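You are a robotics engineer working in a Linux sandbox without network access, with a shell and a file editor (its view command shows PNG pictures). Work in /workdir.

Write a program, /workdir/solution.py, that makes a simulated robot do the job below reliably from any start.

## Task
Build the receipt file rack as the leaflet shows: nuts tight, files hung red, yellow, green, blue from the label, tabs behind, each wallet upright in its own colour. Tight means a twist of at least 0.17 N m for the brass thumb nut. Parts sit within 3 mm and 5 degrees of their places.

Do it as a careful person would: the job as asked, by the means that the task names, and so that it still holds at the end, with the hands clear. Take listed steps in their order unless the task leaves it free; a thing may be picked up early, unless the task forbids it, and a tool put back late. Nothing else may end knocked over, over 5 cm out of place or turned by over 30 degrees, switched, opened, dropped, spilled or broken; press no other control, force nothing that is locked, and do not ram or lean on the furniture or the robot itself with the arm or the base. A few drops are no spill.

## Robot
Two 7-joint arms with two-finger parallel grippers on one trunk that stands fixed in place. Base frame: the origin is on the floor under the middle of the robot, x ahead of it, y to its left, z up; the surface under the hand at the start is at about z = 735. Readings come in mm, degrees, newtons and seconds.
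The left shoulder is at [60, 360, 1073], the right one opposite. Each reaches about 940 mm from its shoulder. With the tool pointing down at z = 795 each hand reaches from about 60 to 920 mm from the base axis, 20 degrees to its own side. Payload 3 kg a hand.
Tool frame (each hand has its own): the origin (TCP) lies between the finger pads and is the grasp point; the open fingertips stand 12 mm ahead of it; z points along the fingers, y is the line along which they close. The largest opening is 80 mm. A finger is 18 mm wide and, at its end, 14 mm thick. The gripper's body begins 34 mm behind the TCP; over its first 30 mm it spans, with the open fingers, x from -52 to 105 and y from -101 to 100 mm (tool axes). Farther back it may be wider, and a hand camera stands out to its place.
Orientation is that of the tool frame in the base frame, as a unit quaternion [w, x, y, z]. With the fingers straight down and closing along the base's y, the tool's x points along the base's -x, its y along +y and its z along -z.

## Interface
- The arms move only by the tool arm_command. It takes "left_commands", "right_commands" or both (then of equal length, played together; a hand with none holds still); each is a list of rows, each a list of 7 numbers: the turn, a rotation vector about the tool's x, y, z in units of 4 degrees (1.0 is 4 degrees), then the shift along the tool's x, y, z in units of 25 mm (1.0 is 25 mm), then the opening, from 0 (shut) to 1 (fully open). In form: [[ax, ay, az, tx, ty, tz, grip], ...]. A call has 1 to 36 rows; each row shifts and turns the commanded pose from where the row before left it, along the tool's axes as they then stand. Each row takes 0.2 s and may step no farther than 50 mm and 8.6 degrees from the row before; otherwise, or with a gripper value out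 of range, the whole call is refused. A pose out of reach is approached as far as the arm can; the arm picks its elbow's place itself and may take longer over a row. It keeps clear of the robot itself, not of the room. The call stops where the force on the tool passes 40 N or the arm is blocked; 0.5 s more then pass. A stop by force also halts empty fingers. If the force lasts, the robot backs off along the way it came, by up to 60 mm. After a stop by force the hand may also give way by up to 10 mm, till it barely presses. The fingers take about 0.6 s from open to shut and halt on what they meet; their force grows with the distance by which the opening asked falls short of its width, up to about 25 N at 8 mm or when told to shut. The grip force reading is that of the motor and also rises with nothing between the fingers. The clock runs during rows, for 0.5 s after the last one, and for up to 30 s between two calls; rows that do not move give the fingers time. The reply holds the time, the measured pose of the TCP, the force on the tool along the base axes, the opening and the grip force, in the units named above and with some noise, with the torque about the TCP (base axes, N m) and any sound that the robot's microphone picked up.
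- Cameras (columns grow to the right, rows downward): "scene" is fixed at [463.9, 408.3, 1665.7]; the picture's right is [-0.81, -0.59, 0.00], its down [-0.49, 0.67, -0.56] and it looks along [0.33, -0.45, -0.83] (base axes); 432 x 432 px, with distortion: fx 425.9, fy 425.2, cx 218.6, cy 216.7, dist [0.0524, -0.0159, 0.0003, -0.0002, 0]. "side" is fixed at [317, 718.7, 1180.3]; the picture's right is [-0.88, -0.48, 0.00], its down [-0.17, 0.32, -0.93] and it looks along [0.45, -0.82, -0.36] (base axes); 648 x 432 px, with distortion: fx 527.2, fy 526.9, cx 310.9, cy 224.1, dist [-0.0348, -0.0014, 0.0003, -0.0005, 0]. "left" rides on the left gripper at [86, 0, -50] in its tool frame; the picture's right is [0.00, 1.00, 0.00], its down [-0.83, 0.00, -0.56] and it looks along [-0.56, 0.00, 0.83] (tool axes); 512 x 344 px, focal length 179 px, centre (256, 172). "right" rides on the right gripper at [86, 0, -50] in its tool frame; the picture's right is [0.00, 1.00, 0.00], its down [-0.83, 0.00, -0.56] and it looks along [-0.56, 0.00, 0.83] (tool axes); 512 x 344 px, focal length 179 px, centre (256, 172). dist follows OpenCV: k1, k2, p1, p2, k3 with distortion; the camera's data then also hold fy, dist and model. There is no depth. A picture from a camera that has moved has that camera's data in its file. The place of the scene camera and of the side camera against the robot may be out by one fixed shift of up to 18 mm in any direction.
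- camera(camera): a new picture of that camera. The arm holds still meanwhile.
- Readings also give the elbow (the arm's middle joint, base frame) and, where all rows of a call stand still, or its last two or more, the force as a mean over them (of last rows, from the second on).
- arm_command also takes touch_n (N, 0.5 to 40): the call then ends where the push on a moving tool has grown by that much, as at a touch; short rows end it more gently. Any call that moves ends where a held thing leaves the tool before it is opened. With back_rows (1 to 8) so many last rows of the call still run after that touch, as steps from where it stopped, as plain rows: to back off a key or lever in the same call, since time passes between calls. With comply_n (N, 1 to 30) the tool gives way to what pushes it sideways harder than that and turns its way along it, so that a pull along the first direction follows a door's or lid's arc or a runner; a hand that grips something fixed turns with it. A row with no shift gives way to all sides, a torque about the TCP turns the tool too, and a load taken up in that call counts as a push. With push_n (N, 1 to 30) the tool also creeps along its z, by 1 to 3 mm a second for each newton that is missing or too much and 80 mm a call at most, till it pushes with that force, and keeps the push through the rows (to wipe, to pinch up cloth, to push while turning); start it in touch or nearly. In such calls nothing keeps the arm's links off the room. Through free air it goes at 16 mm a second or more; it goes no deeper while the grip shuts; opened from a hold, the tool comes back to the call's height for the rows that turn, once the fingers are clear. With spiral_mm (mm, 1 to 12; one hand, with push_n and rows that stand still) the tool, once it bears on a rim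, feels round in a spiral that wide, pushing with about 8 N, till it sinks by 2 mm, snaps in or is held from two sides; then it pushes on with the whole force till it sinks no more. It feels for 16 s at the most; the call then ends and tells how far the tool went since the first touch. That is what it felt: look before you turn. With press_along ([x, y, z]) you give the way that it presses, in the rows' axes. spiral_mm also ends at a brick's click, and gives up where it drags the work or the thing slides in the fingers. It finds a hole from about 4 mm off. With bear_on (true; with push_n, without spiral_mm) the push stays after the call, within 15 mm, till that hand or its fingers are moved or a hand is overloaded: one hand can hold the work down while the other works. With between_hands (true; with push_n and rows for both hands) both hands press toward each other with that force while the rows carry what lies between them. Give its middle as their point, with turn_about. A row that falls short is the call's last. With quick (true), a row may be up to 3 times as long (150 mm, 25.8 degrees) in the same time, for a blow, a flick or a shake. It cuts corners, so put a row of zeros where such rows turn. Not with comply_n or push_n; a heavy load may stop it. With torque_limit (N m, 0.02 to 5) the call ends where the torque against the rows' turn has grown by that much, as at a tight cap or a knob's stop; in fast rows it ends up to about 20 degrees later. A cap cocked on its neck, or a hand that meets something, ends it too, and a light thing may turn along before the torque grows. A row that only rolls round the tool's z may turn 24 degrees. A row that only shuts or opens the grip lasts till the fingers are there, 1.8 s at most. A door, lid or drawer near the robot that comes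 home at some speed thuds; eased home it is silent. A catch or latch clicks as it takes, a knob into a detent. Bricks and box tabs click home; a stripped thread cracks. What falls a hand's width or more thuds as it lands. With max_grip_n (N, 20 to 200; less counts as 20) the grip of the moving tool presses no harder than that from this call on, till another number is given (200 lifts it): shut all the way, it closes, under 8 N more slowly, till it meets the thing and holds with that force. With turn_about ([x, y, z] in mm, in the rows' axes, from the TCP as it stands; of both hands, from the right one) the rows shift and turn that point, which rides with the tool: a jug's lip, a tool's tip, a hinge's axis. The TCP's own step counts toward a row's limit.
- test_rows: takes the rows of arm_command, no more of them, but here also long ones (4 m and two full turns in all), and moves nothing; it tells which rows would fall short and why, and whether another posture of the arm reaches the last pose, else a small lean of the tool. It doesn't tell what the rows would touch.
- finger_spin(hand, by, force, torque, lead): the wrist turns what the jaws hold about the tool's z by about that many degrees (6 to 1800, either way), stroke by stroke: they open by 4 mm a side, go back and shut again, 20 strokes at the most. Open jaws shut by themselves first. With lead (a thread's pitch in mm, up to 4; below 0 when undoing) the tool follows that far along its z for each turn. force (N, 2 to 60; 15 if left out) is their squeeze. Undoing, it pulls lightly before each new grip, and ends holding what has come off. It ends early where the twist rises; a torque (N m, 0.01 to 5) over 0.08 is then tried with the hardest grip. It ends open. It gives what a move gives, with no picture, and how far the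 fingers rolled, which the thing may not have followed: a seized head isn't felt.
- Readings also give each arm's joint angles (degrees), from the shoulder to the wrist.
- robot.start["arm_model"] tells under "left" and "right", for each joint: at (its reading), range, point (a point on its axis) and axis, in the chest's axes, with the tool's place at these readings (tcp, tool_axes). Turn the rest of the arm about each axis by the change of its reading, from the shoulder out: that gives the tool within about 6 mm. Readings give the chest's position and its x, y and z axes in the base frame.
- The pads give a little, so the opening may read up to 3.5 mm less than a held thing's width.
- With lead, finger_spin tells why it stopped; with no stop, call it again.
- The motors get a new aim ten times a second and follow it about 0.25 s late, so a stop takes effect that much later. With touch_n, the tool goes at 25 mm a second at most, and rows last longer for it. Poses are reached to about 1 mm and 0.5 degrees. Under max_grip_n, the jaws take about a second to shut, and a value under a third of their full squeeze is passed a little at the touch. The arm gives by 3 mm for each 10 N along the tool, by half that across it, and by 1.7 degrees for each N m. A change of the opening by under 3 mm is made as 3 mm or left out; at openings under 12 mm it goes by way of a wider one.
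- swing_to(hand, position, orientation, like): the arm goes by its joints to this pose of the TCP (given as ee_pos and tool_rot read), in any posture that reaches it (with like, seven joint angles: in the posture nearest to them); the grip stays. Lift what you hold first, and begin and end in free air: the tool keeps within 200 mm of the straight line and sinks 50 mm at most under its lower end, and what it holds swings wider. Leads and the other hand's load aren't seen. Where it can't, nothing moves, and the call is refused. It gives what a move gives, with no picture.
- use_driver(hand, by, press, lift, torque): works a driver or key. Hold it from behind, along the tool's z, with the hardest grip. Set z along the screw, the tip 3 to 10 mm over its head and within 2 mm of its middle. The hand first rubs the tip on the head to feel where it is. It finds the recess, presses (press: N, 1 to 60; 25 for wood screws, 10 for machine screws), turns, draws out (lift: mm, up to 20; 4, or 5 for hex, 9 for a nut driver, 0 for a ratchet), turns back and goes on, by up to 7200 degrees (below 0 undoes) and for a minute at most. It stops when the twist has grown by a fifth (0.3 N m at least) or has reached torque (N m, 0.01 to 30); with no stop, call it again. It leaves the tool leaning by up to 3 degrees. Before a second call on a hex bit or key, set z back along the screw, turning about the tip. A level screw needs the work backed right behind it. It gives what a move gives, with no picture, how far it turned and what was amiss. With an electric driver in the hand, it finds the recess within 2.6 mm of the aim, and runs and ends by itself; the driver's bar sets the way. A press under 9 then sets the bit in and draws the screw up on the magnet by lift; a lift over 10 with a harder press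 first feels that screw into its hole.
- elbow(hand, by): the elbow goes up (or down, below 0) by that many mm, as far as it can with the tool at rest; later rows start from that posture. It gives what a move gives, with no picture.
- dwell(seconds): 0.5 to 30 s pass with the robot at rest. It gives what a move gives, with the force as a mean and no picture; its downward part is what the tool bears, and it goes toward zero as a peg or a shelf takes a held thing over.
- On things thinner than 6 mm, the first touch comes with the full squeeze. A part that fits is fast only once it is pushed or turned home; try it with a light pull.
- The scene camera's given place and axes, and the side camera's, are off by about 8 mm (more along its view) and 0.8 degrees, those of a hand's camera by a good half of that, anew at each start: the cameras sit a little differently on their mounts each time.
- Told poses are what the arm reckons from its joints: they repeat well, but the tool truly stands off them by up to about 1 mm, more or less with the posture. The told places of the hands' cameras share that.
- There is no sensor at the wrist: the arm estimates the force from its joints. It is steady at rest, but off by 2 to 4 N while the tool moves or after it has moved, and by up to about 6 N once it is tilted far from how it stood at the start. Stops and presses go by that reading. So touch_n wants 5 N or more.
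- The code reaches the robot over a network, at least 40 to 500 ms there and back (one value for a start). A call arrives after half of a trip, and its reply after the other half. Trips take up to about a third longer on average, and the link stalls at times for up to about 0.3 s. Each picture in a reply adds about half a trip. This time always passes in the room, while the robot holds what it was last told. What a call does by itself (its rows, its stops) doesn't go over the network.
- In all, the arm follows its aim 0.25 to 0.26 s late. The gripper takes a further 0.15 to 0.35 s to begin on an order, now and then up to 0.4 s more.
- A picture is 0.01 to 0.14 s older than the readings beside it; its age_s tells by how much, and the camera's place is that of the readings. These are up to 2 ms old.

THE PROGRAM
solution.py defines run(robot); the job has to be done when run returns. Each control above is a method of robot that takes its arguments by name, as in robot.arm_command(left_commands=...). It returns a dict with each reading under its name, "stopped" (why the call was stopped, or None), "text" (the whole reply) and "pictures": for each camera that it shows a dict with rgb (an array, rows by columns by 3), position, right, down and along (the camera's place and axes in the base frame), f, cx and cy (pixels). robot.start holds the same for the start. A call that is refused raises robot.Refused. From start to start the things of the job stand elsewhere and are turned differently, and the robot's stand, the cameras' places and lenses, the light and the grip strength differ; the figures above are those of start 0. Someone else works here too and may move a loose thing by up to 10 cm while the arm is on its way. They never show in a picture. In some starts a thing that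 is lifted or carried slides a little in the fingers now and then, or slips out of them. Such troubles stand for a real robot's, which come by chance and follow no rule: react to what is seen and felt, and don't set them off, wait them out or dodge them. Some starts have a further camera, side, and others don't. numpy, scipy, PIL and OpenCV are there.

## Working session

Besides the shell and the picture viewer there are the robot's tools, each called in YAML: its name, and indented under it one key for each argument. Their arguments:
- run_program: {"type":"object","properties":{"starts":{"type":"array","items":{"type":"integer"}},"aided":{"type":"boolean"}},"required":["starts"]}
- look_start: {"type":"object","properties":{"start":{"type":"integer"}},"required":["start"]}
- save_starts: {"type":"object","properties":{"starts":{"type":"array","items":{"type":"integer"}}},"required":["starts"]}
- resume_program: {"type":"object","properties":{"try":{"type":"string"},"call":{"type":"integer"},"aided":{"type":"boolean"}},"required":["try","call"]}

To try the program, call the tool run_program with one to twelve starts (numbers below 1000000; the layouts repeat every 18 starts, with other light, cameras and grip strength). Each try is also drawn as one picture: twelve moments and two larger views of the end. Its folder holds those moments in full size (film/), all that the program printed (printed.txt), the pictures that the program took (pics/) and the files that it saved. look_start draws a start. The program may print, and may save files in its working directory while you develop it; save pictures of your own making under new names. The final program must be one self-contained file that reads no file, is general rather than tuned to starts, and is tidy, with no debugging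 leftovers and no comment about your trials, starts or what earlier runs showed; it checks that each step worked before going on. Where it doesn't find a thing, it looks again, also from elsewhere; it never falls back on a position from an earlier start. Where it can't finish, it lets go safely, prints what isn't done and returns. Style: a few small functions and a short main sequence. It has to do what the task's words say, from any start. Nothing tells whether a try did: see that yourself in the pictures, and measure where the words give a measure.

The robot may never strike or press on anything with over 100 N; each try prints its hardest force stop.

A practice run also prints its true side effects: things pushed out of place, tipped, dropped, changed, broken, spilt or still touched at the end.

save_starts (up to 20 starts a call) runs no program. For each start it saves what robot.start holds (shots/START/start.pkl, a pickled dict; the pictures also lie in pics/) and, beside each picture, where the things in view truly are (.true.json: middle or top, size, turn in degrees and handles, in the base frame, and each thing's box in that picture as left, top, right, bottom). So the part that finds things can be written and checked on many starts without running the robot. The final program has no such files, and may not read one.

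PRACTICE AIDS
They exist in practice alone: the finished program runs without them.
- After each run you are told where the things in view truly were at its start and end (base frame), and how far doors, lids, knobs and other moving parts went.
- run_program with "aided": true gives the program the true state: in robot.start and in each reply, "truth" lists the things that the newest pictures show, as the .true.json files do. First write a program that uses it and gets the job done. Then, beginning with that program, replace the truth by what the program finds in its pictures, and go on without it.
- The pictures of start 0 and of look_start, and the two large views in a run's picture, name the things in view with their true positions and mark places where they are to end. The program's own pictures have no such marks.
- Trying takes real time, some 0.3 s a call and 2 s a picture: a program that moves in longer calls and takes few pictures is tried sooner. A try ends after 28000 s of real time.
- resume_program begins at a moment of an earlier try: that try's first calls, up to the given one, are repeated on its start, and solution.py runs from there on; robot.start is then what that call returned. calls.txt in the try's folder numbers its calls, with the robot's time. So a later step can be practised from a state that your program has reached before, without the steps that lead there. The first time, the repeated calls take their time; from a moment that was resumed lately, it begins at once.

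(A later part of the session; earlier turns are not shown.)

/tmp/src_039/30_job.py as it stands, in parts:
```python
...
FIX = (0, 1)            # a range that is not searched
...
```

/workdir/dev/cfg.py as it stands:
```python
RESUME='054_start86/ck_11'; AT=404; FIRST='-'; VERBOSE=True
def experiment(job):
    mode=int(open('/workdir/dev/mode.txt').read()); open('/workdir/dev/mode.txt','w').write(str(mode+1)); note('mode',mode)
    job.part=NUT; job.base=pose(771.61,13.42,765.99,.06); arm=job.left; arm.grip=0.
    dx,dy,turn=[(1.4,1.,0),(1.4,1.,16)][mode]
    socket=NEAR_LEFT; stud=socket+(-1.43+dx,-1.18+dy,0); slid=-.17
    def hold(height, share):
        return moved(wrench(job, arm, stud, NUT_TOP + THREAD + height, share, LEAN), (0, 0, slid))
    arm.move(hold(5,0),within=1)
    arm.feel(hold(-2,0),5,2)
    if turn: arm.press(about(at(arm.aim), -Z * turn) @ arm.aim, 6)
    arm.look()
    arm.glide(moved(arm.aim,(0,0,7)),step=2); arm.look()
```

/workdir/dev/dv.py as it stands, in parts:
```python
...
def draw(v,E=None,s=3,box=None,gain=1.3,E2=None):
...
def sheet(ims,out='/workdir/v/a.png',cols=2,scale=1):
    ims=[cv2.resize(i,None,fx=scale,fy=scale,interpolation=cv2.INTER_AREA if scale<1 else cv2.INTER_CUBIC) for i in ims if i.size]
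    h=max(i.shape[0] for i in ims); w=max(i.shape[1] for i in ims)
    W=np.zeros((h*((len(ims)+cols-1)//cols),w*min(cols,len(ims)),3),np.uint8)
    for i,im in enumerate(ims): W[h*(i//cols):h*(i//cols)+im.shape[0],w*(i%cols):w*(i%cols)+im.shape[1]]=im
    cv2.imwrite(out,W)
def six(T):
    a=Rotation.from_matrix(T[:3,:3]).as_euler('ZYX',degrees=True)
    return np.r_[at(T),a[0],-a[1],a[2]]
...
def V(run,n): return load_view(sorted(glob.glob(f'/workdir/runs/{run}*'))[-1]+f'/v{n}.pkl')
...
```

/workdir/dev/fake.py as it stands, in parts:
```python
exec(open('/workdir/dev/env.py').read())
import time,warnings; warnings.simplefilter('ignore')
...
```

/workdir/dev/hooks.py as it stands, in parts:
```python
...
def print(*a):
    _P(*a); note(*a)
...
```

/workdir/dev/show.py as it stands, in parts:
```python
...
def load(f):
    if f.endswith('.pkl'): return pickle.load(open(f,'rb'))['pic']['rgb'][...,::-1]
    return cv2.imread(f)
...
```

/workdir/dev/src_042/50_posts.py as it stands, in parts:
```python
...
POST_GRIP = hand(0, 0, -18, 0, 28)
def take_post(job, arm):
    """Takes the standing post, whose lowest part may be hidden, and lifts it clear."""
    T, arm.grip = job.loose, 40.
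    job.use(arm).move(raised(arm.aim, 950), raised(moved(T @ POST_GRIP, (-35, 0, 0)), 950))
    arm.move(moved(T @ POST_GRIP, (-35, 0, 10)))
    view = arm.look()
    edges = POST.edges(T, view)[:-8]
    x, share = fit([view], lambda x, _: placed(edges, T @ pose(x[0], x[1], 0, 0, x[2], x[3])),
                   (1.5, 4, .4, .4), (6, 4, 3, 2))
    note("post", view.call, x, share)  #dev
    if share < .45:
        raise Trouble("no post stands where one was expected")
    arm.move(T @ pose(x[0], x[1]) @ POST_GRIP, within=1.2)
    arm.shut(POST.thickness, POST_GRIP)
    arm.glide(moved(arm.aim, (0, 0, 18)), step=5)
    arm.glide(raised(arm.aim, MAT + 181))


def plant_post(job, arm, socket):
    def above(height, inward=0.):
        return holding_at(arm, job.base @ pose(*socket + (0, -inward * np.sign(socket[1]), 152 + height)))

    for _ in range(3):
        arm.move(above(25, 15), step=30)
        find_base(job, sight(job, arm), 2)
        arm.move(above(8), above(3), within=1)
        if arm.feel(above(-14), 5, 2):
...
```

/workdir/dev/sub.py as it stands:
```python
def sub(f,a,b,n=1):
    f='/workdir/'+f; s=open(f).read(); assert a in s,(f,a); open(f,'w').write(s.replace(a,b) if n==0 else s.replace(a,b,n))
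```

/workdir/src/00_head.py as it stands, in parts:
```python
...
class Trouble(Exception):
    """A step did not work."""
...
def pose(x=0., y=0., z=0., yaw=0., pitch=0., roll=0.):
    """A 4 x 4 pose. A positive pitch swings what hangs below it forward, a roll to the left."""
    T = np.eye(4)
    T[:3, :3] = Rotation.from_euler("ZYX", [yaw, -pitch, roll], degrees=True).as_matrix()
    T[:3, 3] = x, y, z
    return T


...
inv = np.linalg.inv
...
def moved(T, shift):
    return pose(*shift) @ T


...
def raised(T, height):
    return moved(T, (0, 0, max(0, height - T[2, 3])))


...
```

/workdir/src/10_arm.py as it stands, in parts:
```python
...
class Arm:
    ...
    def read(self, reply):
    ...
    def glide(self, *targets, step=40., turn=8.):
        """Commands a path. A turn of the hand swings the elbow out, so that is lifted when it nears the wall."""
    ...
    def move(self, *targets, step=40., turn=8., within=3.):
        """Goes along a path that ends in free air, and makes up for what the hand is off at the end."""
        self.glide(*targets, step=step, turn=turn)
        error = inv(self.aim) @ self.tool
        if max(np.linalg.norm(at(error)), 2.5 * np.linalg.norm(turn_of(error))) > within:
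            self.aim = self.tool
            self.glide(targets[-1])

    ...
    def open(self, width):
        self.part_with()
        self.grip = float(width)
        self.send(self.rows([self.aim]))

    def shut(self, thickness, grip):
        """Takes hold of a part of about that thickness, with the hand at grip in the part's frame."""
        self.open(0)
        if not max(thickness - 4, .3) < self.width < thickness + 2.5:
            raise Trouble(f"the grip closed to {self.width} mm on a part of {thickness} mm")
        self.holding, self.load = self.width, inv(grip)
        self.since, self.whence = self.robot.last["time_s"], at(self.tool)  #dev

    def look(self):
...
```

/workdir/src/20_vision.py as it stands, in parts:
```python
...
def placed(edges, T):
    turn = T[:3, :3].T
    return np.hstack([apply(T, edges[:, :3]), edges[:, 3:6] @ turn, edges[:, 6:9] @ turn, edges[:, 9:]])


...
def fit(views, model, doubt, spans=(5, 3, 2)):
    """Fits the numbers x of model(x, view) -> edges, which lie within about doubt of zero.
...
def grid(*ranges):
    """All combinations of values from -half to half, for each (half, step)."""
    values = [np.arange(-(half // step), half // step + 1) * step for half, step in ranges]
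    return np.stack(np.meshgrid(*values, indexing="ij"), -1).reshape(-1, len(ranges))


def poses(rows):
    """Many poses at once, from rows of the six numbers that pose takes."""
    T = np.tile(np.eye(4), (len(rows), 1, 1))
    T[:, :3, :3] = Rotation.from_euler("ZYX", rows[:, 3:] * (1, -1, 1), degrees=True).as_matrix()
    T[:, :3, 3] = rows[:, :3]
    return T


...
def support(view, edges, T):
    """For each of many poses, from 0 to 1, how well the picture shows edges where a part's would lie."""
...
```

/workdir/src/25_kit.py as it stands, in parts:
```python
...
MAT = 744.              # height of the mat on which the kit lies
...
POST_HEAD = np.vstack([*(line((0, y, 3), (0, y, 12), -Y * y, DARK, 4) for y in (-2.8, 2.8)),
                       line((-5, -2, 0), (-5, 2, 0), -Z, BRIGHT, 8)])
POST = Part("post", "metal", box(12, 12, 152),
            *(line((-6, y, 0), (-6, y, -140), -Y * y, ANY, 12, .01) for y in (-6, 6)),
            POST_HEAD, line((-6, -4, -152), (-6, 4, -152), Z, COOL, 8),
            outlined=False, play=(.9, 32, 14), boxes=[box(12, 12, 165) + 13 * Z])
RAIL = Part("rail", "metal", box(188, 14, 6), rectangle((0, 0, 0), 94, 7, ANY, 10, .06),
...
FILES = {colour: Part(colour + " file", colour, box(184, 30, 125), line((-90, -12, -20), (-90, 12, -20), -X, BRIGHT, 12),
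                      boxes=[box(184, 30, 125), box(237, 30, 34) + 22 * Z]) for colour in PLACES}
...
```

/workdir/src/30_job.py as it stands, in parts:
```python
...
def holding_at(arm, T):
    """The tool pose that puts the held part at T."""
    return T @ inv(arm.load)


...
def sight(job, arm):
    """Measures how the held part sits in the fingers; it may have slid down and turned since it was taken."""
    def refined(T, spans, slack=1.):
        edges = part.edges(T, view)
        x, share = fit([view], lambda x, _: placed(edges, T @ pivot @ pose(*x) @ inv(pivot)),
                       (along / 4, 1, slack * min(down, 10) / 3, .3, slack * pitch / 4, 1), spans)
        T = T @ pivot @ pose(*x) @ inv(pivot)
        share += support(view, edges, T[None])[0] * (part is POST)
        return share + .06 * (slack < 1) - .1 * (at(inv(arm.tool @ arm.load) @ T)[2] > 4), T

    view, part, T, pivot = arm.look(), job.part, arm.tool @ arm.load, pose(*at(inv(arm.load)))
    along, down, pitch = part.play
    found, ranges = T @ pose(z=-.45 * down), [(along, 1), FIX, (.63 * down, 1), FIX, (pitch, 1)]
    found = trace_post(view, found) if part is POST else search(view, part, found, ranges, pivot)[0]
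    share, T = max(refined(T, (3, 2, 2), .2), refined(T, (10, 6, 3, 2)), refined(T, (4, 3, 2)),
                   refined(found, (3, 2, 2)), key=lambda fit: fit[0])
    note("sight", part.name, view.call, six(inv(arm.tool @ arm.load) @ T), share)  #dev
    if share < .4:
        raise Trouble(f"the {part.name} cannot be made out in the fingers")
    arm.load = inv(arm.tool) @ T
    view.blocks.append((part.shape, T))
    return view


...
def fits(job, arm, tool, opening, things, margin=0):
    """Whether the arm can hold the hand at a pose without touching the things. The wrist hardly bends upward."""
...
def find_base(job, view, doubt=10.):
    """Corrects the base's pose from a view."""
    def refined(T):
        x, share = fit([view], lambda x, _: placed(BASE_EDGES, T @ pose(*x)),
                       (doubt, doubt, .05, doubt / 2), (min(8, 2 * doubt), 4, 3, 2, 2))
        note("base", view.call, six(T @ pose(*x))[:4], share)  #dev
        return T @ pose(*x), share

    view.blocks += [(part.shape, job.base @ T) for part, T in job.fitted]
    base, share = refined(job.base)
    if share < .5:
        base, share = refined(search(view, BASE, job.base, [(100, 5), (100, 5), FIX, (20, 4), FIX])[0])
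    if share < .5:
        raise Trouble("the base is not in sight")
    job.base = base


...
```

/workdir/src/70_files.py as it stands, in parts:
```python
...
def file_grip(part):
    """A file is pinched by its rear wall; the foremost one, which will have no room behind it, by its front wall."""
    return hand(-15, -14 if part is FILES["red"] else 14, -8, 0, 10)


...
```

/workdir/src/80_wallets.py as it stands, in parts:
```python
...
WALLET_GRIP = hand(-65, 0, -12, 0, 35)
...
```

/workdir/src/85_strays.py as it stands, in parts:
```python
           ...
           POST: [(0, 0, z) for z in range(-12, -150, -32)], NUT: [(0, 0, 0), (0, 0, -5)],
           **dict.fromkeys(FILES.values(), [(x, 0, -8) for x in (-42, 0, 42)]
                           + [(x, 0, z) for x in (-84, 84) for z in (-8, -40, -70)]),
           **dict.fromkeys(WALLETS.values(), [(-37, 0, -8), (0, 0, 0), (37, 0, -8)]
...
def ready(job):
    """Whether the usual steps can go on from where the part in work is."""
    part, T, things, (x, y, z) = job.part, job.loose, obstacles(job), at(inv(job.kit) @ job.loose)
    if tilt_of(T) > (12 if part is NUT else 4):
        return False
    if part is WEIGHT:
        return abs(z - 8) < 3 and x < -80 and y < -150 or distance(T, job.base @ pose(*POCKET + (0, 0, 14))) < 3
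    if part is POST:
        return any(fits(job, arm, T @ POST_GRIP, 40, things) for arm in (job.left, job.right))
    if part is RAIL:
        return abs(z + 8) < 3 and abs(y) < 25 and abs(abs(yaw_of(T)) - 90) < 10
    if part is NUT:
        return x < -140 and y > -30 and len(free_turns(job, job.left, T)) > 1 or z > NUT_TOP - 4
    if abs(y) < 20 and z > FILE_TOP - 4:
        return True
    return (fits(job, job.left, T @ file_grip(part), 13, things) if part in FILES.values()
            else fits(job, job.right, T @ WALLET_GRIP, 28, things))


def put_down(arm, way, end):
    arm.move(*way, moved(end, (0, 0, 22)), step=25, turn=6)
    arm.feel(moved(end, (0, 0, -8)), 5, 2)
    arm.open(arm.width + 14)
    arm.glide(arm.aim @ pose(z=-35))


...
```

View /workdir/v/a.png

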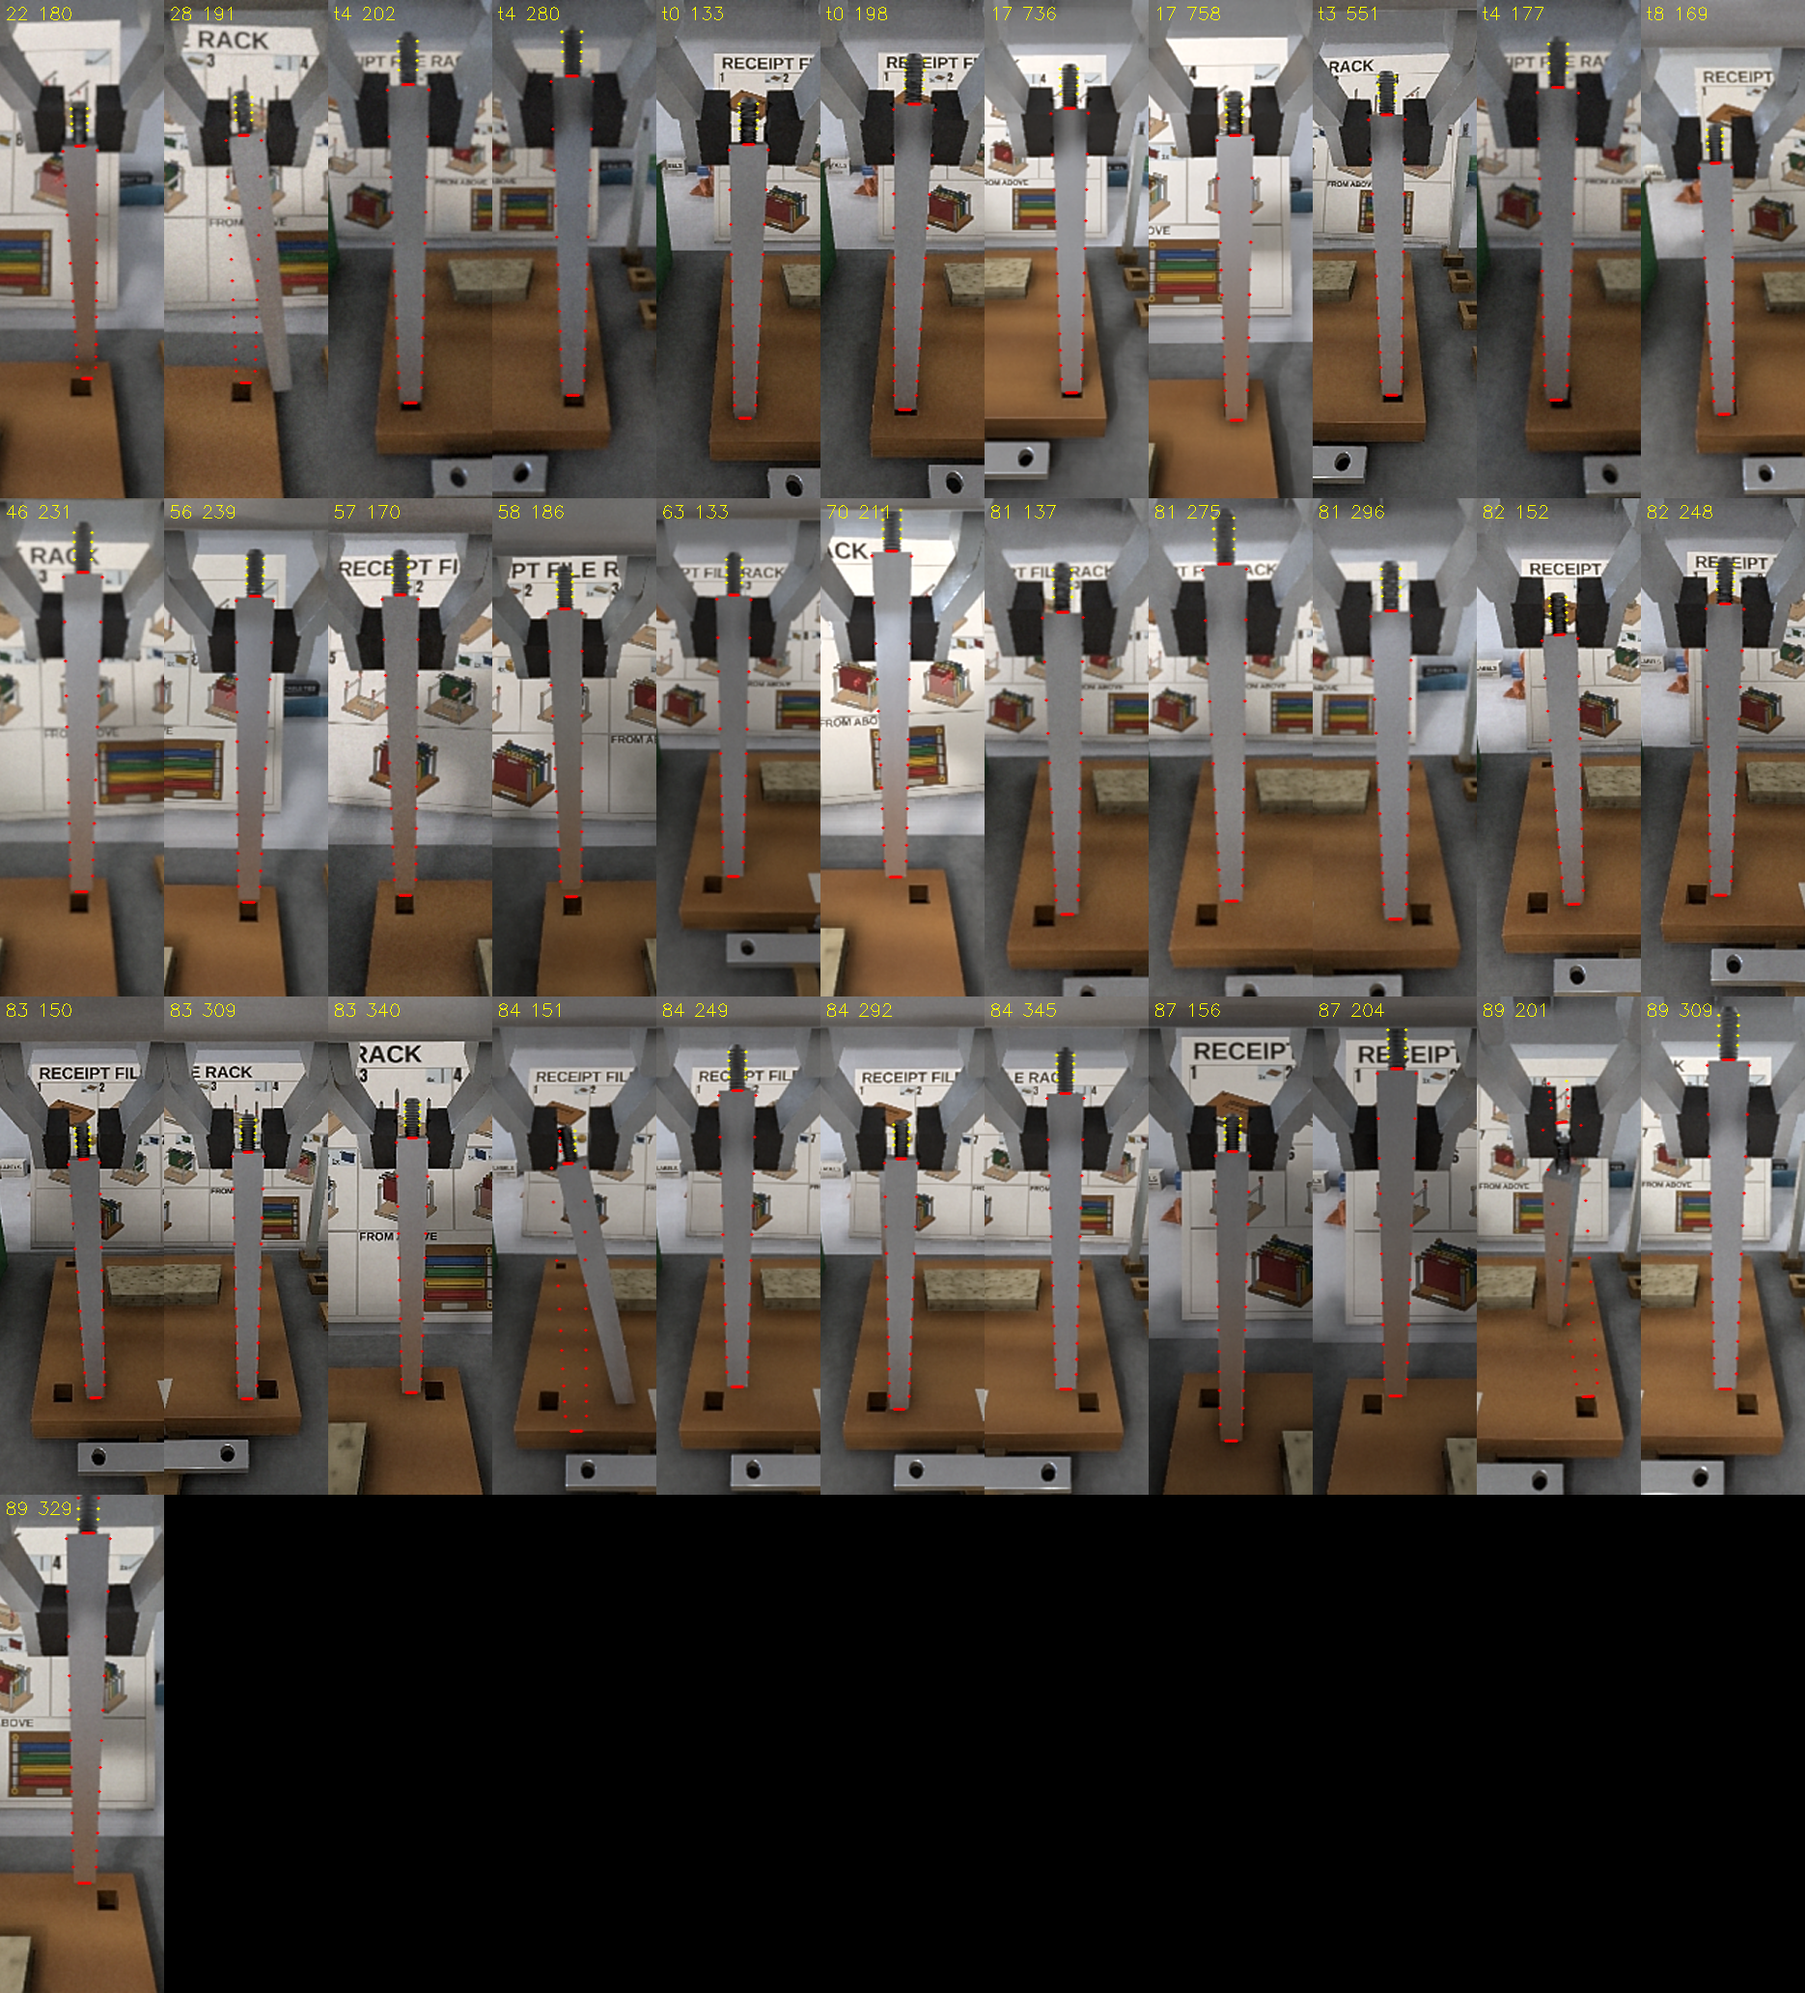

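```bash
cd /workdir && cp /tmp/src_bak_0700/30_job.py src/30_job.py && python3 - <<'E'
exec(open('/workdir/dev/sub.py').read())
sub('src/25_kit.py',"outlined=False, play=(.9, 32, 14), boxes","outlined=False, boxes")
sub('src/50_posts.py','''    arm.glide(raised(arm.aim, MAT + 181))


def plant_post(job, arm, socket):
    def above(height, inward=0.):
        return holding_at(arm, job.base @ pose(*socket + (0, -inward * np.sign(socket[1]), 152 + height)))

    for _ in range(3):
        arm.move(above(25, 15), step=30)
        find_base(job, sight(job, arm), 2)
''','''    arm.glide(raised(arm.aim, MAT + 206))


def sight_post(arm):
    """Measures how the held post hangs: first how far its top has slid down, and then where its foot is."""
    if arm.width < arm.holding - 3:
        arm.load = inv(POST_GRIP) @ pose(z=-38)
        raise Trouble("the post hangs by its stud")
    view, T = arm.look(), arm.tool @ inv(POST_GRIP) @ pose(z=-14)
    edges = POST.edges(T, view)
    for marks, ranges in ((POST_HEAD, [FIX, (2, .5), (21, .5), FIX, FIX, FIX]), (edges, [*4 * [FIX], (14, .5), (14, .3)])):
        T = T @ poses(grid(*ranges))
        T = T[np.argmax(support(view, marks, T))]
    x, share = fit([view], lambda x, _: placed(edges, T @ pose(*x)), (.3, 1, 2, .3, 2, 1), (3, 2, 2))
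    arm.load = inv(arm.tool) @ T @ pose(*x)
    note("sight", "post", view.call, six(POST_GRIP @ arm.load), share)  #dev
    if share < .55:
        raise Trouble("the post cannot be made out in the fingers")
    view.blocks.append((POST.shape, arm.tool @ arm.load))
    return view


def plant_post(job, arm, socket):
    def above(height):
        return holding_at(arm, job.base @ pose(*socket + (0, 0, 152 + height)))

    for _ in range(3):
        arm.move(job.base @ pose(min(socket[0], 30), .8 * socket[1], 202) @ POST_GRIP, step=30)
        find_base(job, sight_post(arm), 2)
''')
E
cat > /tmp/a.py <<'E'
exec(open('/workdir/dev/env.py').read())
from types import SimpleNamespace as NS
import time
cases=pickle.load(open('/tmp/posts.pkl','rb'))
out=[]
def note(*a): out.append(a)
def run(c):
    v=V(c[0],c[1])
    arm=NS(look=lambda:v,tool=v.tool,load=inv(POST_GRIP),width=12,holding=12)
    try: sight_post(arm)
    except Trouble: pass
    return out[-1][3],out[-1][4],v
ims=[]; t=time.time(); S=[]
for c in cases:
    b,sb,v=run(c); z0=-6.5 if int(c[0][:3])<49 else 0; S.append(np.r_[b,sb])
    if abs(b[2]-z0)>2.5 or abs(b[4])>2 or abs(b[5])>1.5 or sb<.75 or v.opening<10:
        print(c[0],c[1],b,round(sb,2),v.opening)
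        T=v.tool@inv(POST_GRIP)@pose(*b); im=draw(v,placed(POST.edges(T,v),T),1.5)[:,300:470].copy(); cv2.putText(im,f'{c[0][-2:]} {c[1]}',(5,20),0,.6,(0,255,255),1); ims.append(im)
print((time.time()-t)/len(cases)); print(np.percentile(S,[5,50,95],0))
sheet(ims,cols=12)
E
python3 /tmp/a.py
```

```text
037_start22 180 [ -0.03  -1.17 -27.49  -0.01   4.21  -0.95] 0.79 10.9
037_start28 191 [ -0.04   1.04 -19.47  -0.     3.35  -9.09] 0.91 13.0
040_start4 202 [ -0.02   0.6  -13.1   -0.01   0.26  -0.44] 0.89 11.8
040_start4 280 [ -0.03   0.59 -10.67   0.02   1.28   0.05] 0.84 11.8
041_start0 133 [ -0.03   0.53 -23.77   0.01   1.64  -0.59] 0.96 11.4
041_start0 198 [  0.02   0.14 -12.55   0.01   1.08   0.51] 0.91 11.6
041_start17 736 [  0.02   1.41 -15.48   0.     1.92  -0.4 ] 0.87 11.5
041_start17 758 [ -0.01   0.95 -23.6    0.01  -2.41  -0.27] 0.8 11.3
041_start3 551 [  0.02  -0.09 -13.23  -0.01   1.53   0.1 ] 0.96 11.3
041_start4 177 [ -0.     0.1  -13.42  -0.02   1.04   0.42] 0.89 11.6
041_start8 169 [ -0.02   0.11 -24.28   0.01  -0.52  -1.08] 0.93 11.1
042_start46 231 [-0.01 -0.11 -3.98 -0.02 -1.26 -0.03] 0.8 11.6
042_start56 239 [-0.01 -0.3  -5.07 -0.   -2.07 -0.06] 1.0 11.9
042_start58 186 [ 0.03  1.22 -6.46 -0.   -2.27 -0.35] 0.98 11.5
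049_start63 133 [-0.01 -0.69 -9.37 -0.02  0.28  0.24] 0.93 11.5
049_start70 211 [-0.   -0.02  2.81  0.01  0.18  0.1 ] 0.91 11.7
054_start81 137 [ -0.    -0.27 -17.56  -0.02   0.84  -0.02] 0.98 11.5
054_start81 275 [-0.01  0.33 -5.9  -0.01  0.82 -0.33] 0.87 11.8
054_start81 296 [ -0.02  -0.19 -17.51  -0.02  -0.33   0.05] 0.89 11.5
054_start82 152 [  0.    -0.12 -25.73   0.04   0.76  -3.58] 0.98 11.4
054_start82 248 [ -0.02  -0.74 -16.61  -0.01   0.81   0.6 ] 1.0 11.7
054_start83 150 [ -0.02  -0.29 -26.03  -0.     0.33  -3.1 ] 0.98 11.3
054_start83 309 [ -0.02  -0.58 -23.54  -0.02  -0.32   0.16] 0.96 11.2
054_start83 340 [ -0.01  -0.23 -18.17   0.01   0.09   0.12] 1.0 11.4
054_start84 151 [ -0.01   0.97 -26.99  -0.03   1.33 -13.15] 0.96 11.7
054_start84 249 [ 0.02  0.5  -4.36 -0.    0.94  0.02] 0.96 11.7
054_start84 292 [ -0.02   0.49 -25.28   0.01   0.59   0.48] 0.96 11.4
054_start84 345 [ 0.01  0.23 -5.32 -0.01  0.44 -0.16] 1.0 11.7
054_start87 156 [ -0.04  -0.07 -24.    -0.    -6.55  -0.04] 0.89 11.5
054_start87 204 [-0.03  0.28  0.72 -0.   -2.61 -0.17] 0.85 11.8
054_start89 201 [ -0.01   0.48 -19.2   -0.02   2.89  -6.37] 0.41 4.4
054_start89 309 [-0.02 -0.07 -3.22  0.01  0.86  0.11] 0.93 11.6
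054_start89 329 [-0.   -0.43  2.6   0.01  0.44  0.19] 0.88 11.6
054_start98 176 [-0.01  0.3   0.74 -0.    0.34  0.25] 0.73 11.9
0.07255318555338629
[[ -0.03  -1.01 -18.63  -0.02  -1.6   -0.41   0.81]
 [ -0.01   0.02  -5.84  -0.     0.15   0.02   0.93]
 [  0.02   1.02   1.21   0.02   0.97   0.35   1.  ]]
```

```bash
cd /workdir && python3 - <<'E'
exec(open('/workdir/dev/sub.py').read())
sub('src/85_strays.py','''    return (fits(job, job.left, T @ file_grip(part), 13, things) if part in FILES.values()
            else fits(job, job.right, T @ WALLET_GRIP, 28, things))''','''    return (fits(job, job.left, T @ file_grip(part), 13, things, -3) if part in FILES.values()
            else fits(job, job.right, T @ WALLET_GRIP, 28, things, -3))''')
sub('src/85_strays.py','''           **dict.fromkeys(FILES.values(), [(x, 0, -8) for x in (-42, 0, 42)]
                           + [(x, 0, z) for x in (-84, 84) for z in (-8, -40, -70)]),''','''           **dict.fromkeys(FILES.values(), [(x, 0, -5) for x in (-80, -42, 0, 42, 80)]),''')
sub('src/85_strays.py','''def put_down(arm, way, end):
    arm.move(*way, moved(end, (0, 0, 22)), step=25, turn=6)
''','''def put_down(arm, way, end):
    arm.move(*way, moved(end, (0, 0, min(45, way[-1][2, 3] - end[2, 3]))), step=25, turn=6)
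''')
sub('src/30_job.py','''    if share < .4:
        raise Trouble(f"the {part.name} cannot be made out in the fingers")''','''    if share < (.5 if part in FILES.values() else .4):
        raise Trouble(f"the {part.name} cannot be made out in the fingers")''')
E
grep -h "sight .* file\|sight .* wallet\|sight weight\|sight rail\|sight nut" runs/04[2-9]*/log.txt runs/05[0-4]*/log.txt | awk '{k=$3" "$4; if($3=="weight"||$3=="rail"||$3=="nut")k=$3; else k=$4; print k,$NF}' | sort -k1,1 -k2,2n | awk '{a[$1]=a[$1]" "$2; n[$1]++} END{for(k in a){print k,n[k],substr(a[k],1,110)}}'; grep -n "def put_down" -A6 src/85_strays.py
```

```text
weight 32  0.79 0.81 0.81 0.82 0.82 0.82 0.84 0.85 0.85 0.86 0.86 0.86 0.87 0.87 0.87 0.87 0.87 0.88 0.88 0.88 0.88 0.88
wallet 43  0.76 0.76 0.76 0.76 0.77 0.78 0.78 0.81 0.81 0.81 0.82 0.82 0.83 0.83 0.83 0.83 0.83 0.84 0.84 0.84 0.86 0.86
nut 86  0.56 0.56 0.56 0.62 0.63 0.63 0.64 0.64 0.64 0.65 0.67 0.67 0.67 0.67 0.68 0.68 0.7 0.7 0.7 0.71 0.73 0.74 0.
rail 48  0.64 0.74 0.76 0.78 0.81 0.81 0.81 0.84 0.85 0.86 0.86 0.86 0.86 0.86 0.87 0.88 0.88 0.88 0.88 0.88 0.88 0.9 
file 44  0.42 0.61 0.68 0.69 0.72 0.72 0.73 0.74 0.74 0.75 0.75 0.76 0.77 0.78 0.78 0.79 0.8 0.8 0.8 0.8 0.8 0.81 0.81
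163:def put_down(arm, way, end):
164-    arm.move(*way, moved(end, (0, 0, min(45, way[-1][2, 3] - end[2, 3]))), step=25, turn=6)
165-    arm.feel(moved(end, (0, 0, -8)), 5, 2)
166-    arm.open(arm.width + 14)
167-    arm.glide(arm.aim @ pose(z=-35))
168-
169-
```

```bash
cd /workdir && python3 - <<'E'
exec(open('/workdir/dev/sub.py').read())
sub('src/85_strays.py','''    arm.move(*way, moved(end, (0, 0, min(45, way[-1][2, 3] - end[2, 3]))), step=25, turn=6)
''','''    arm.move(way[0], raised(way[1], end[2, 3] + 45), moved(end, (0, 0, 45)), step=25, turn=6)
''')
sub('src/30_job.py','''    if share < (.5 if part in FILES.values() else .4):''','''    if share < .5:''')
sub('src/10_arm.py','''on a part of {thickness} mm")''','''on a part of {thickness:.0f} mm")''')
E
echo "LAST=None" > dev/cfg.py; dev/build.sh dev
```

```text
1913 solution.py
```

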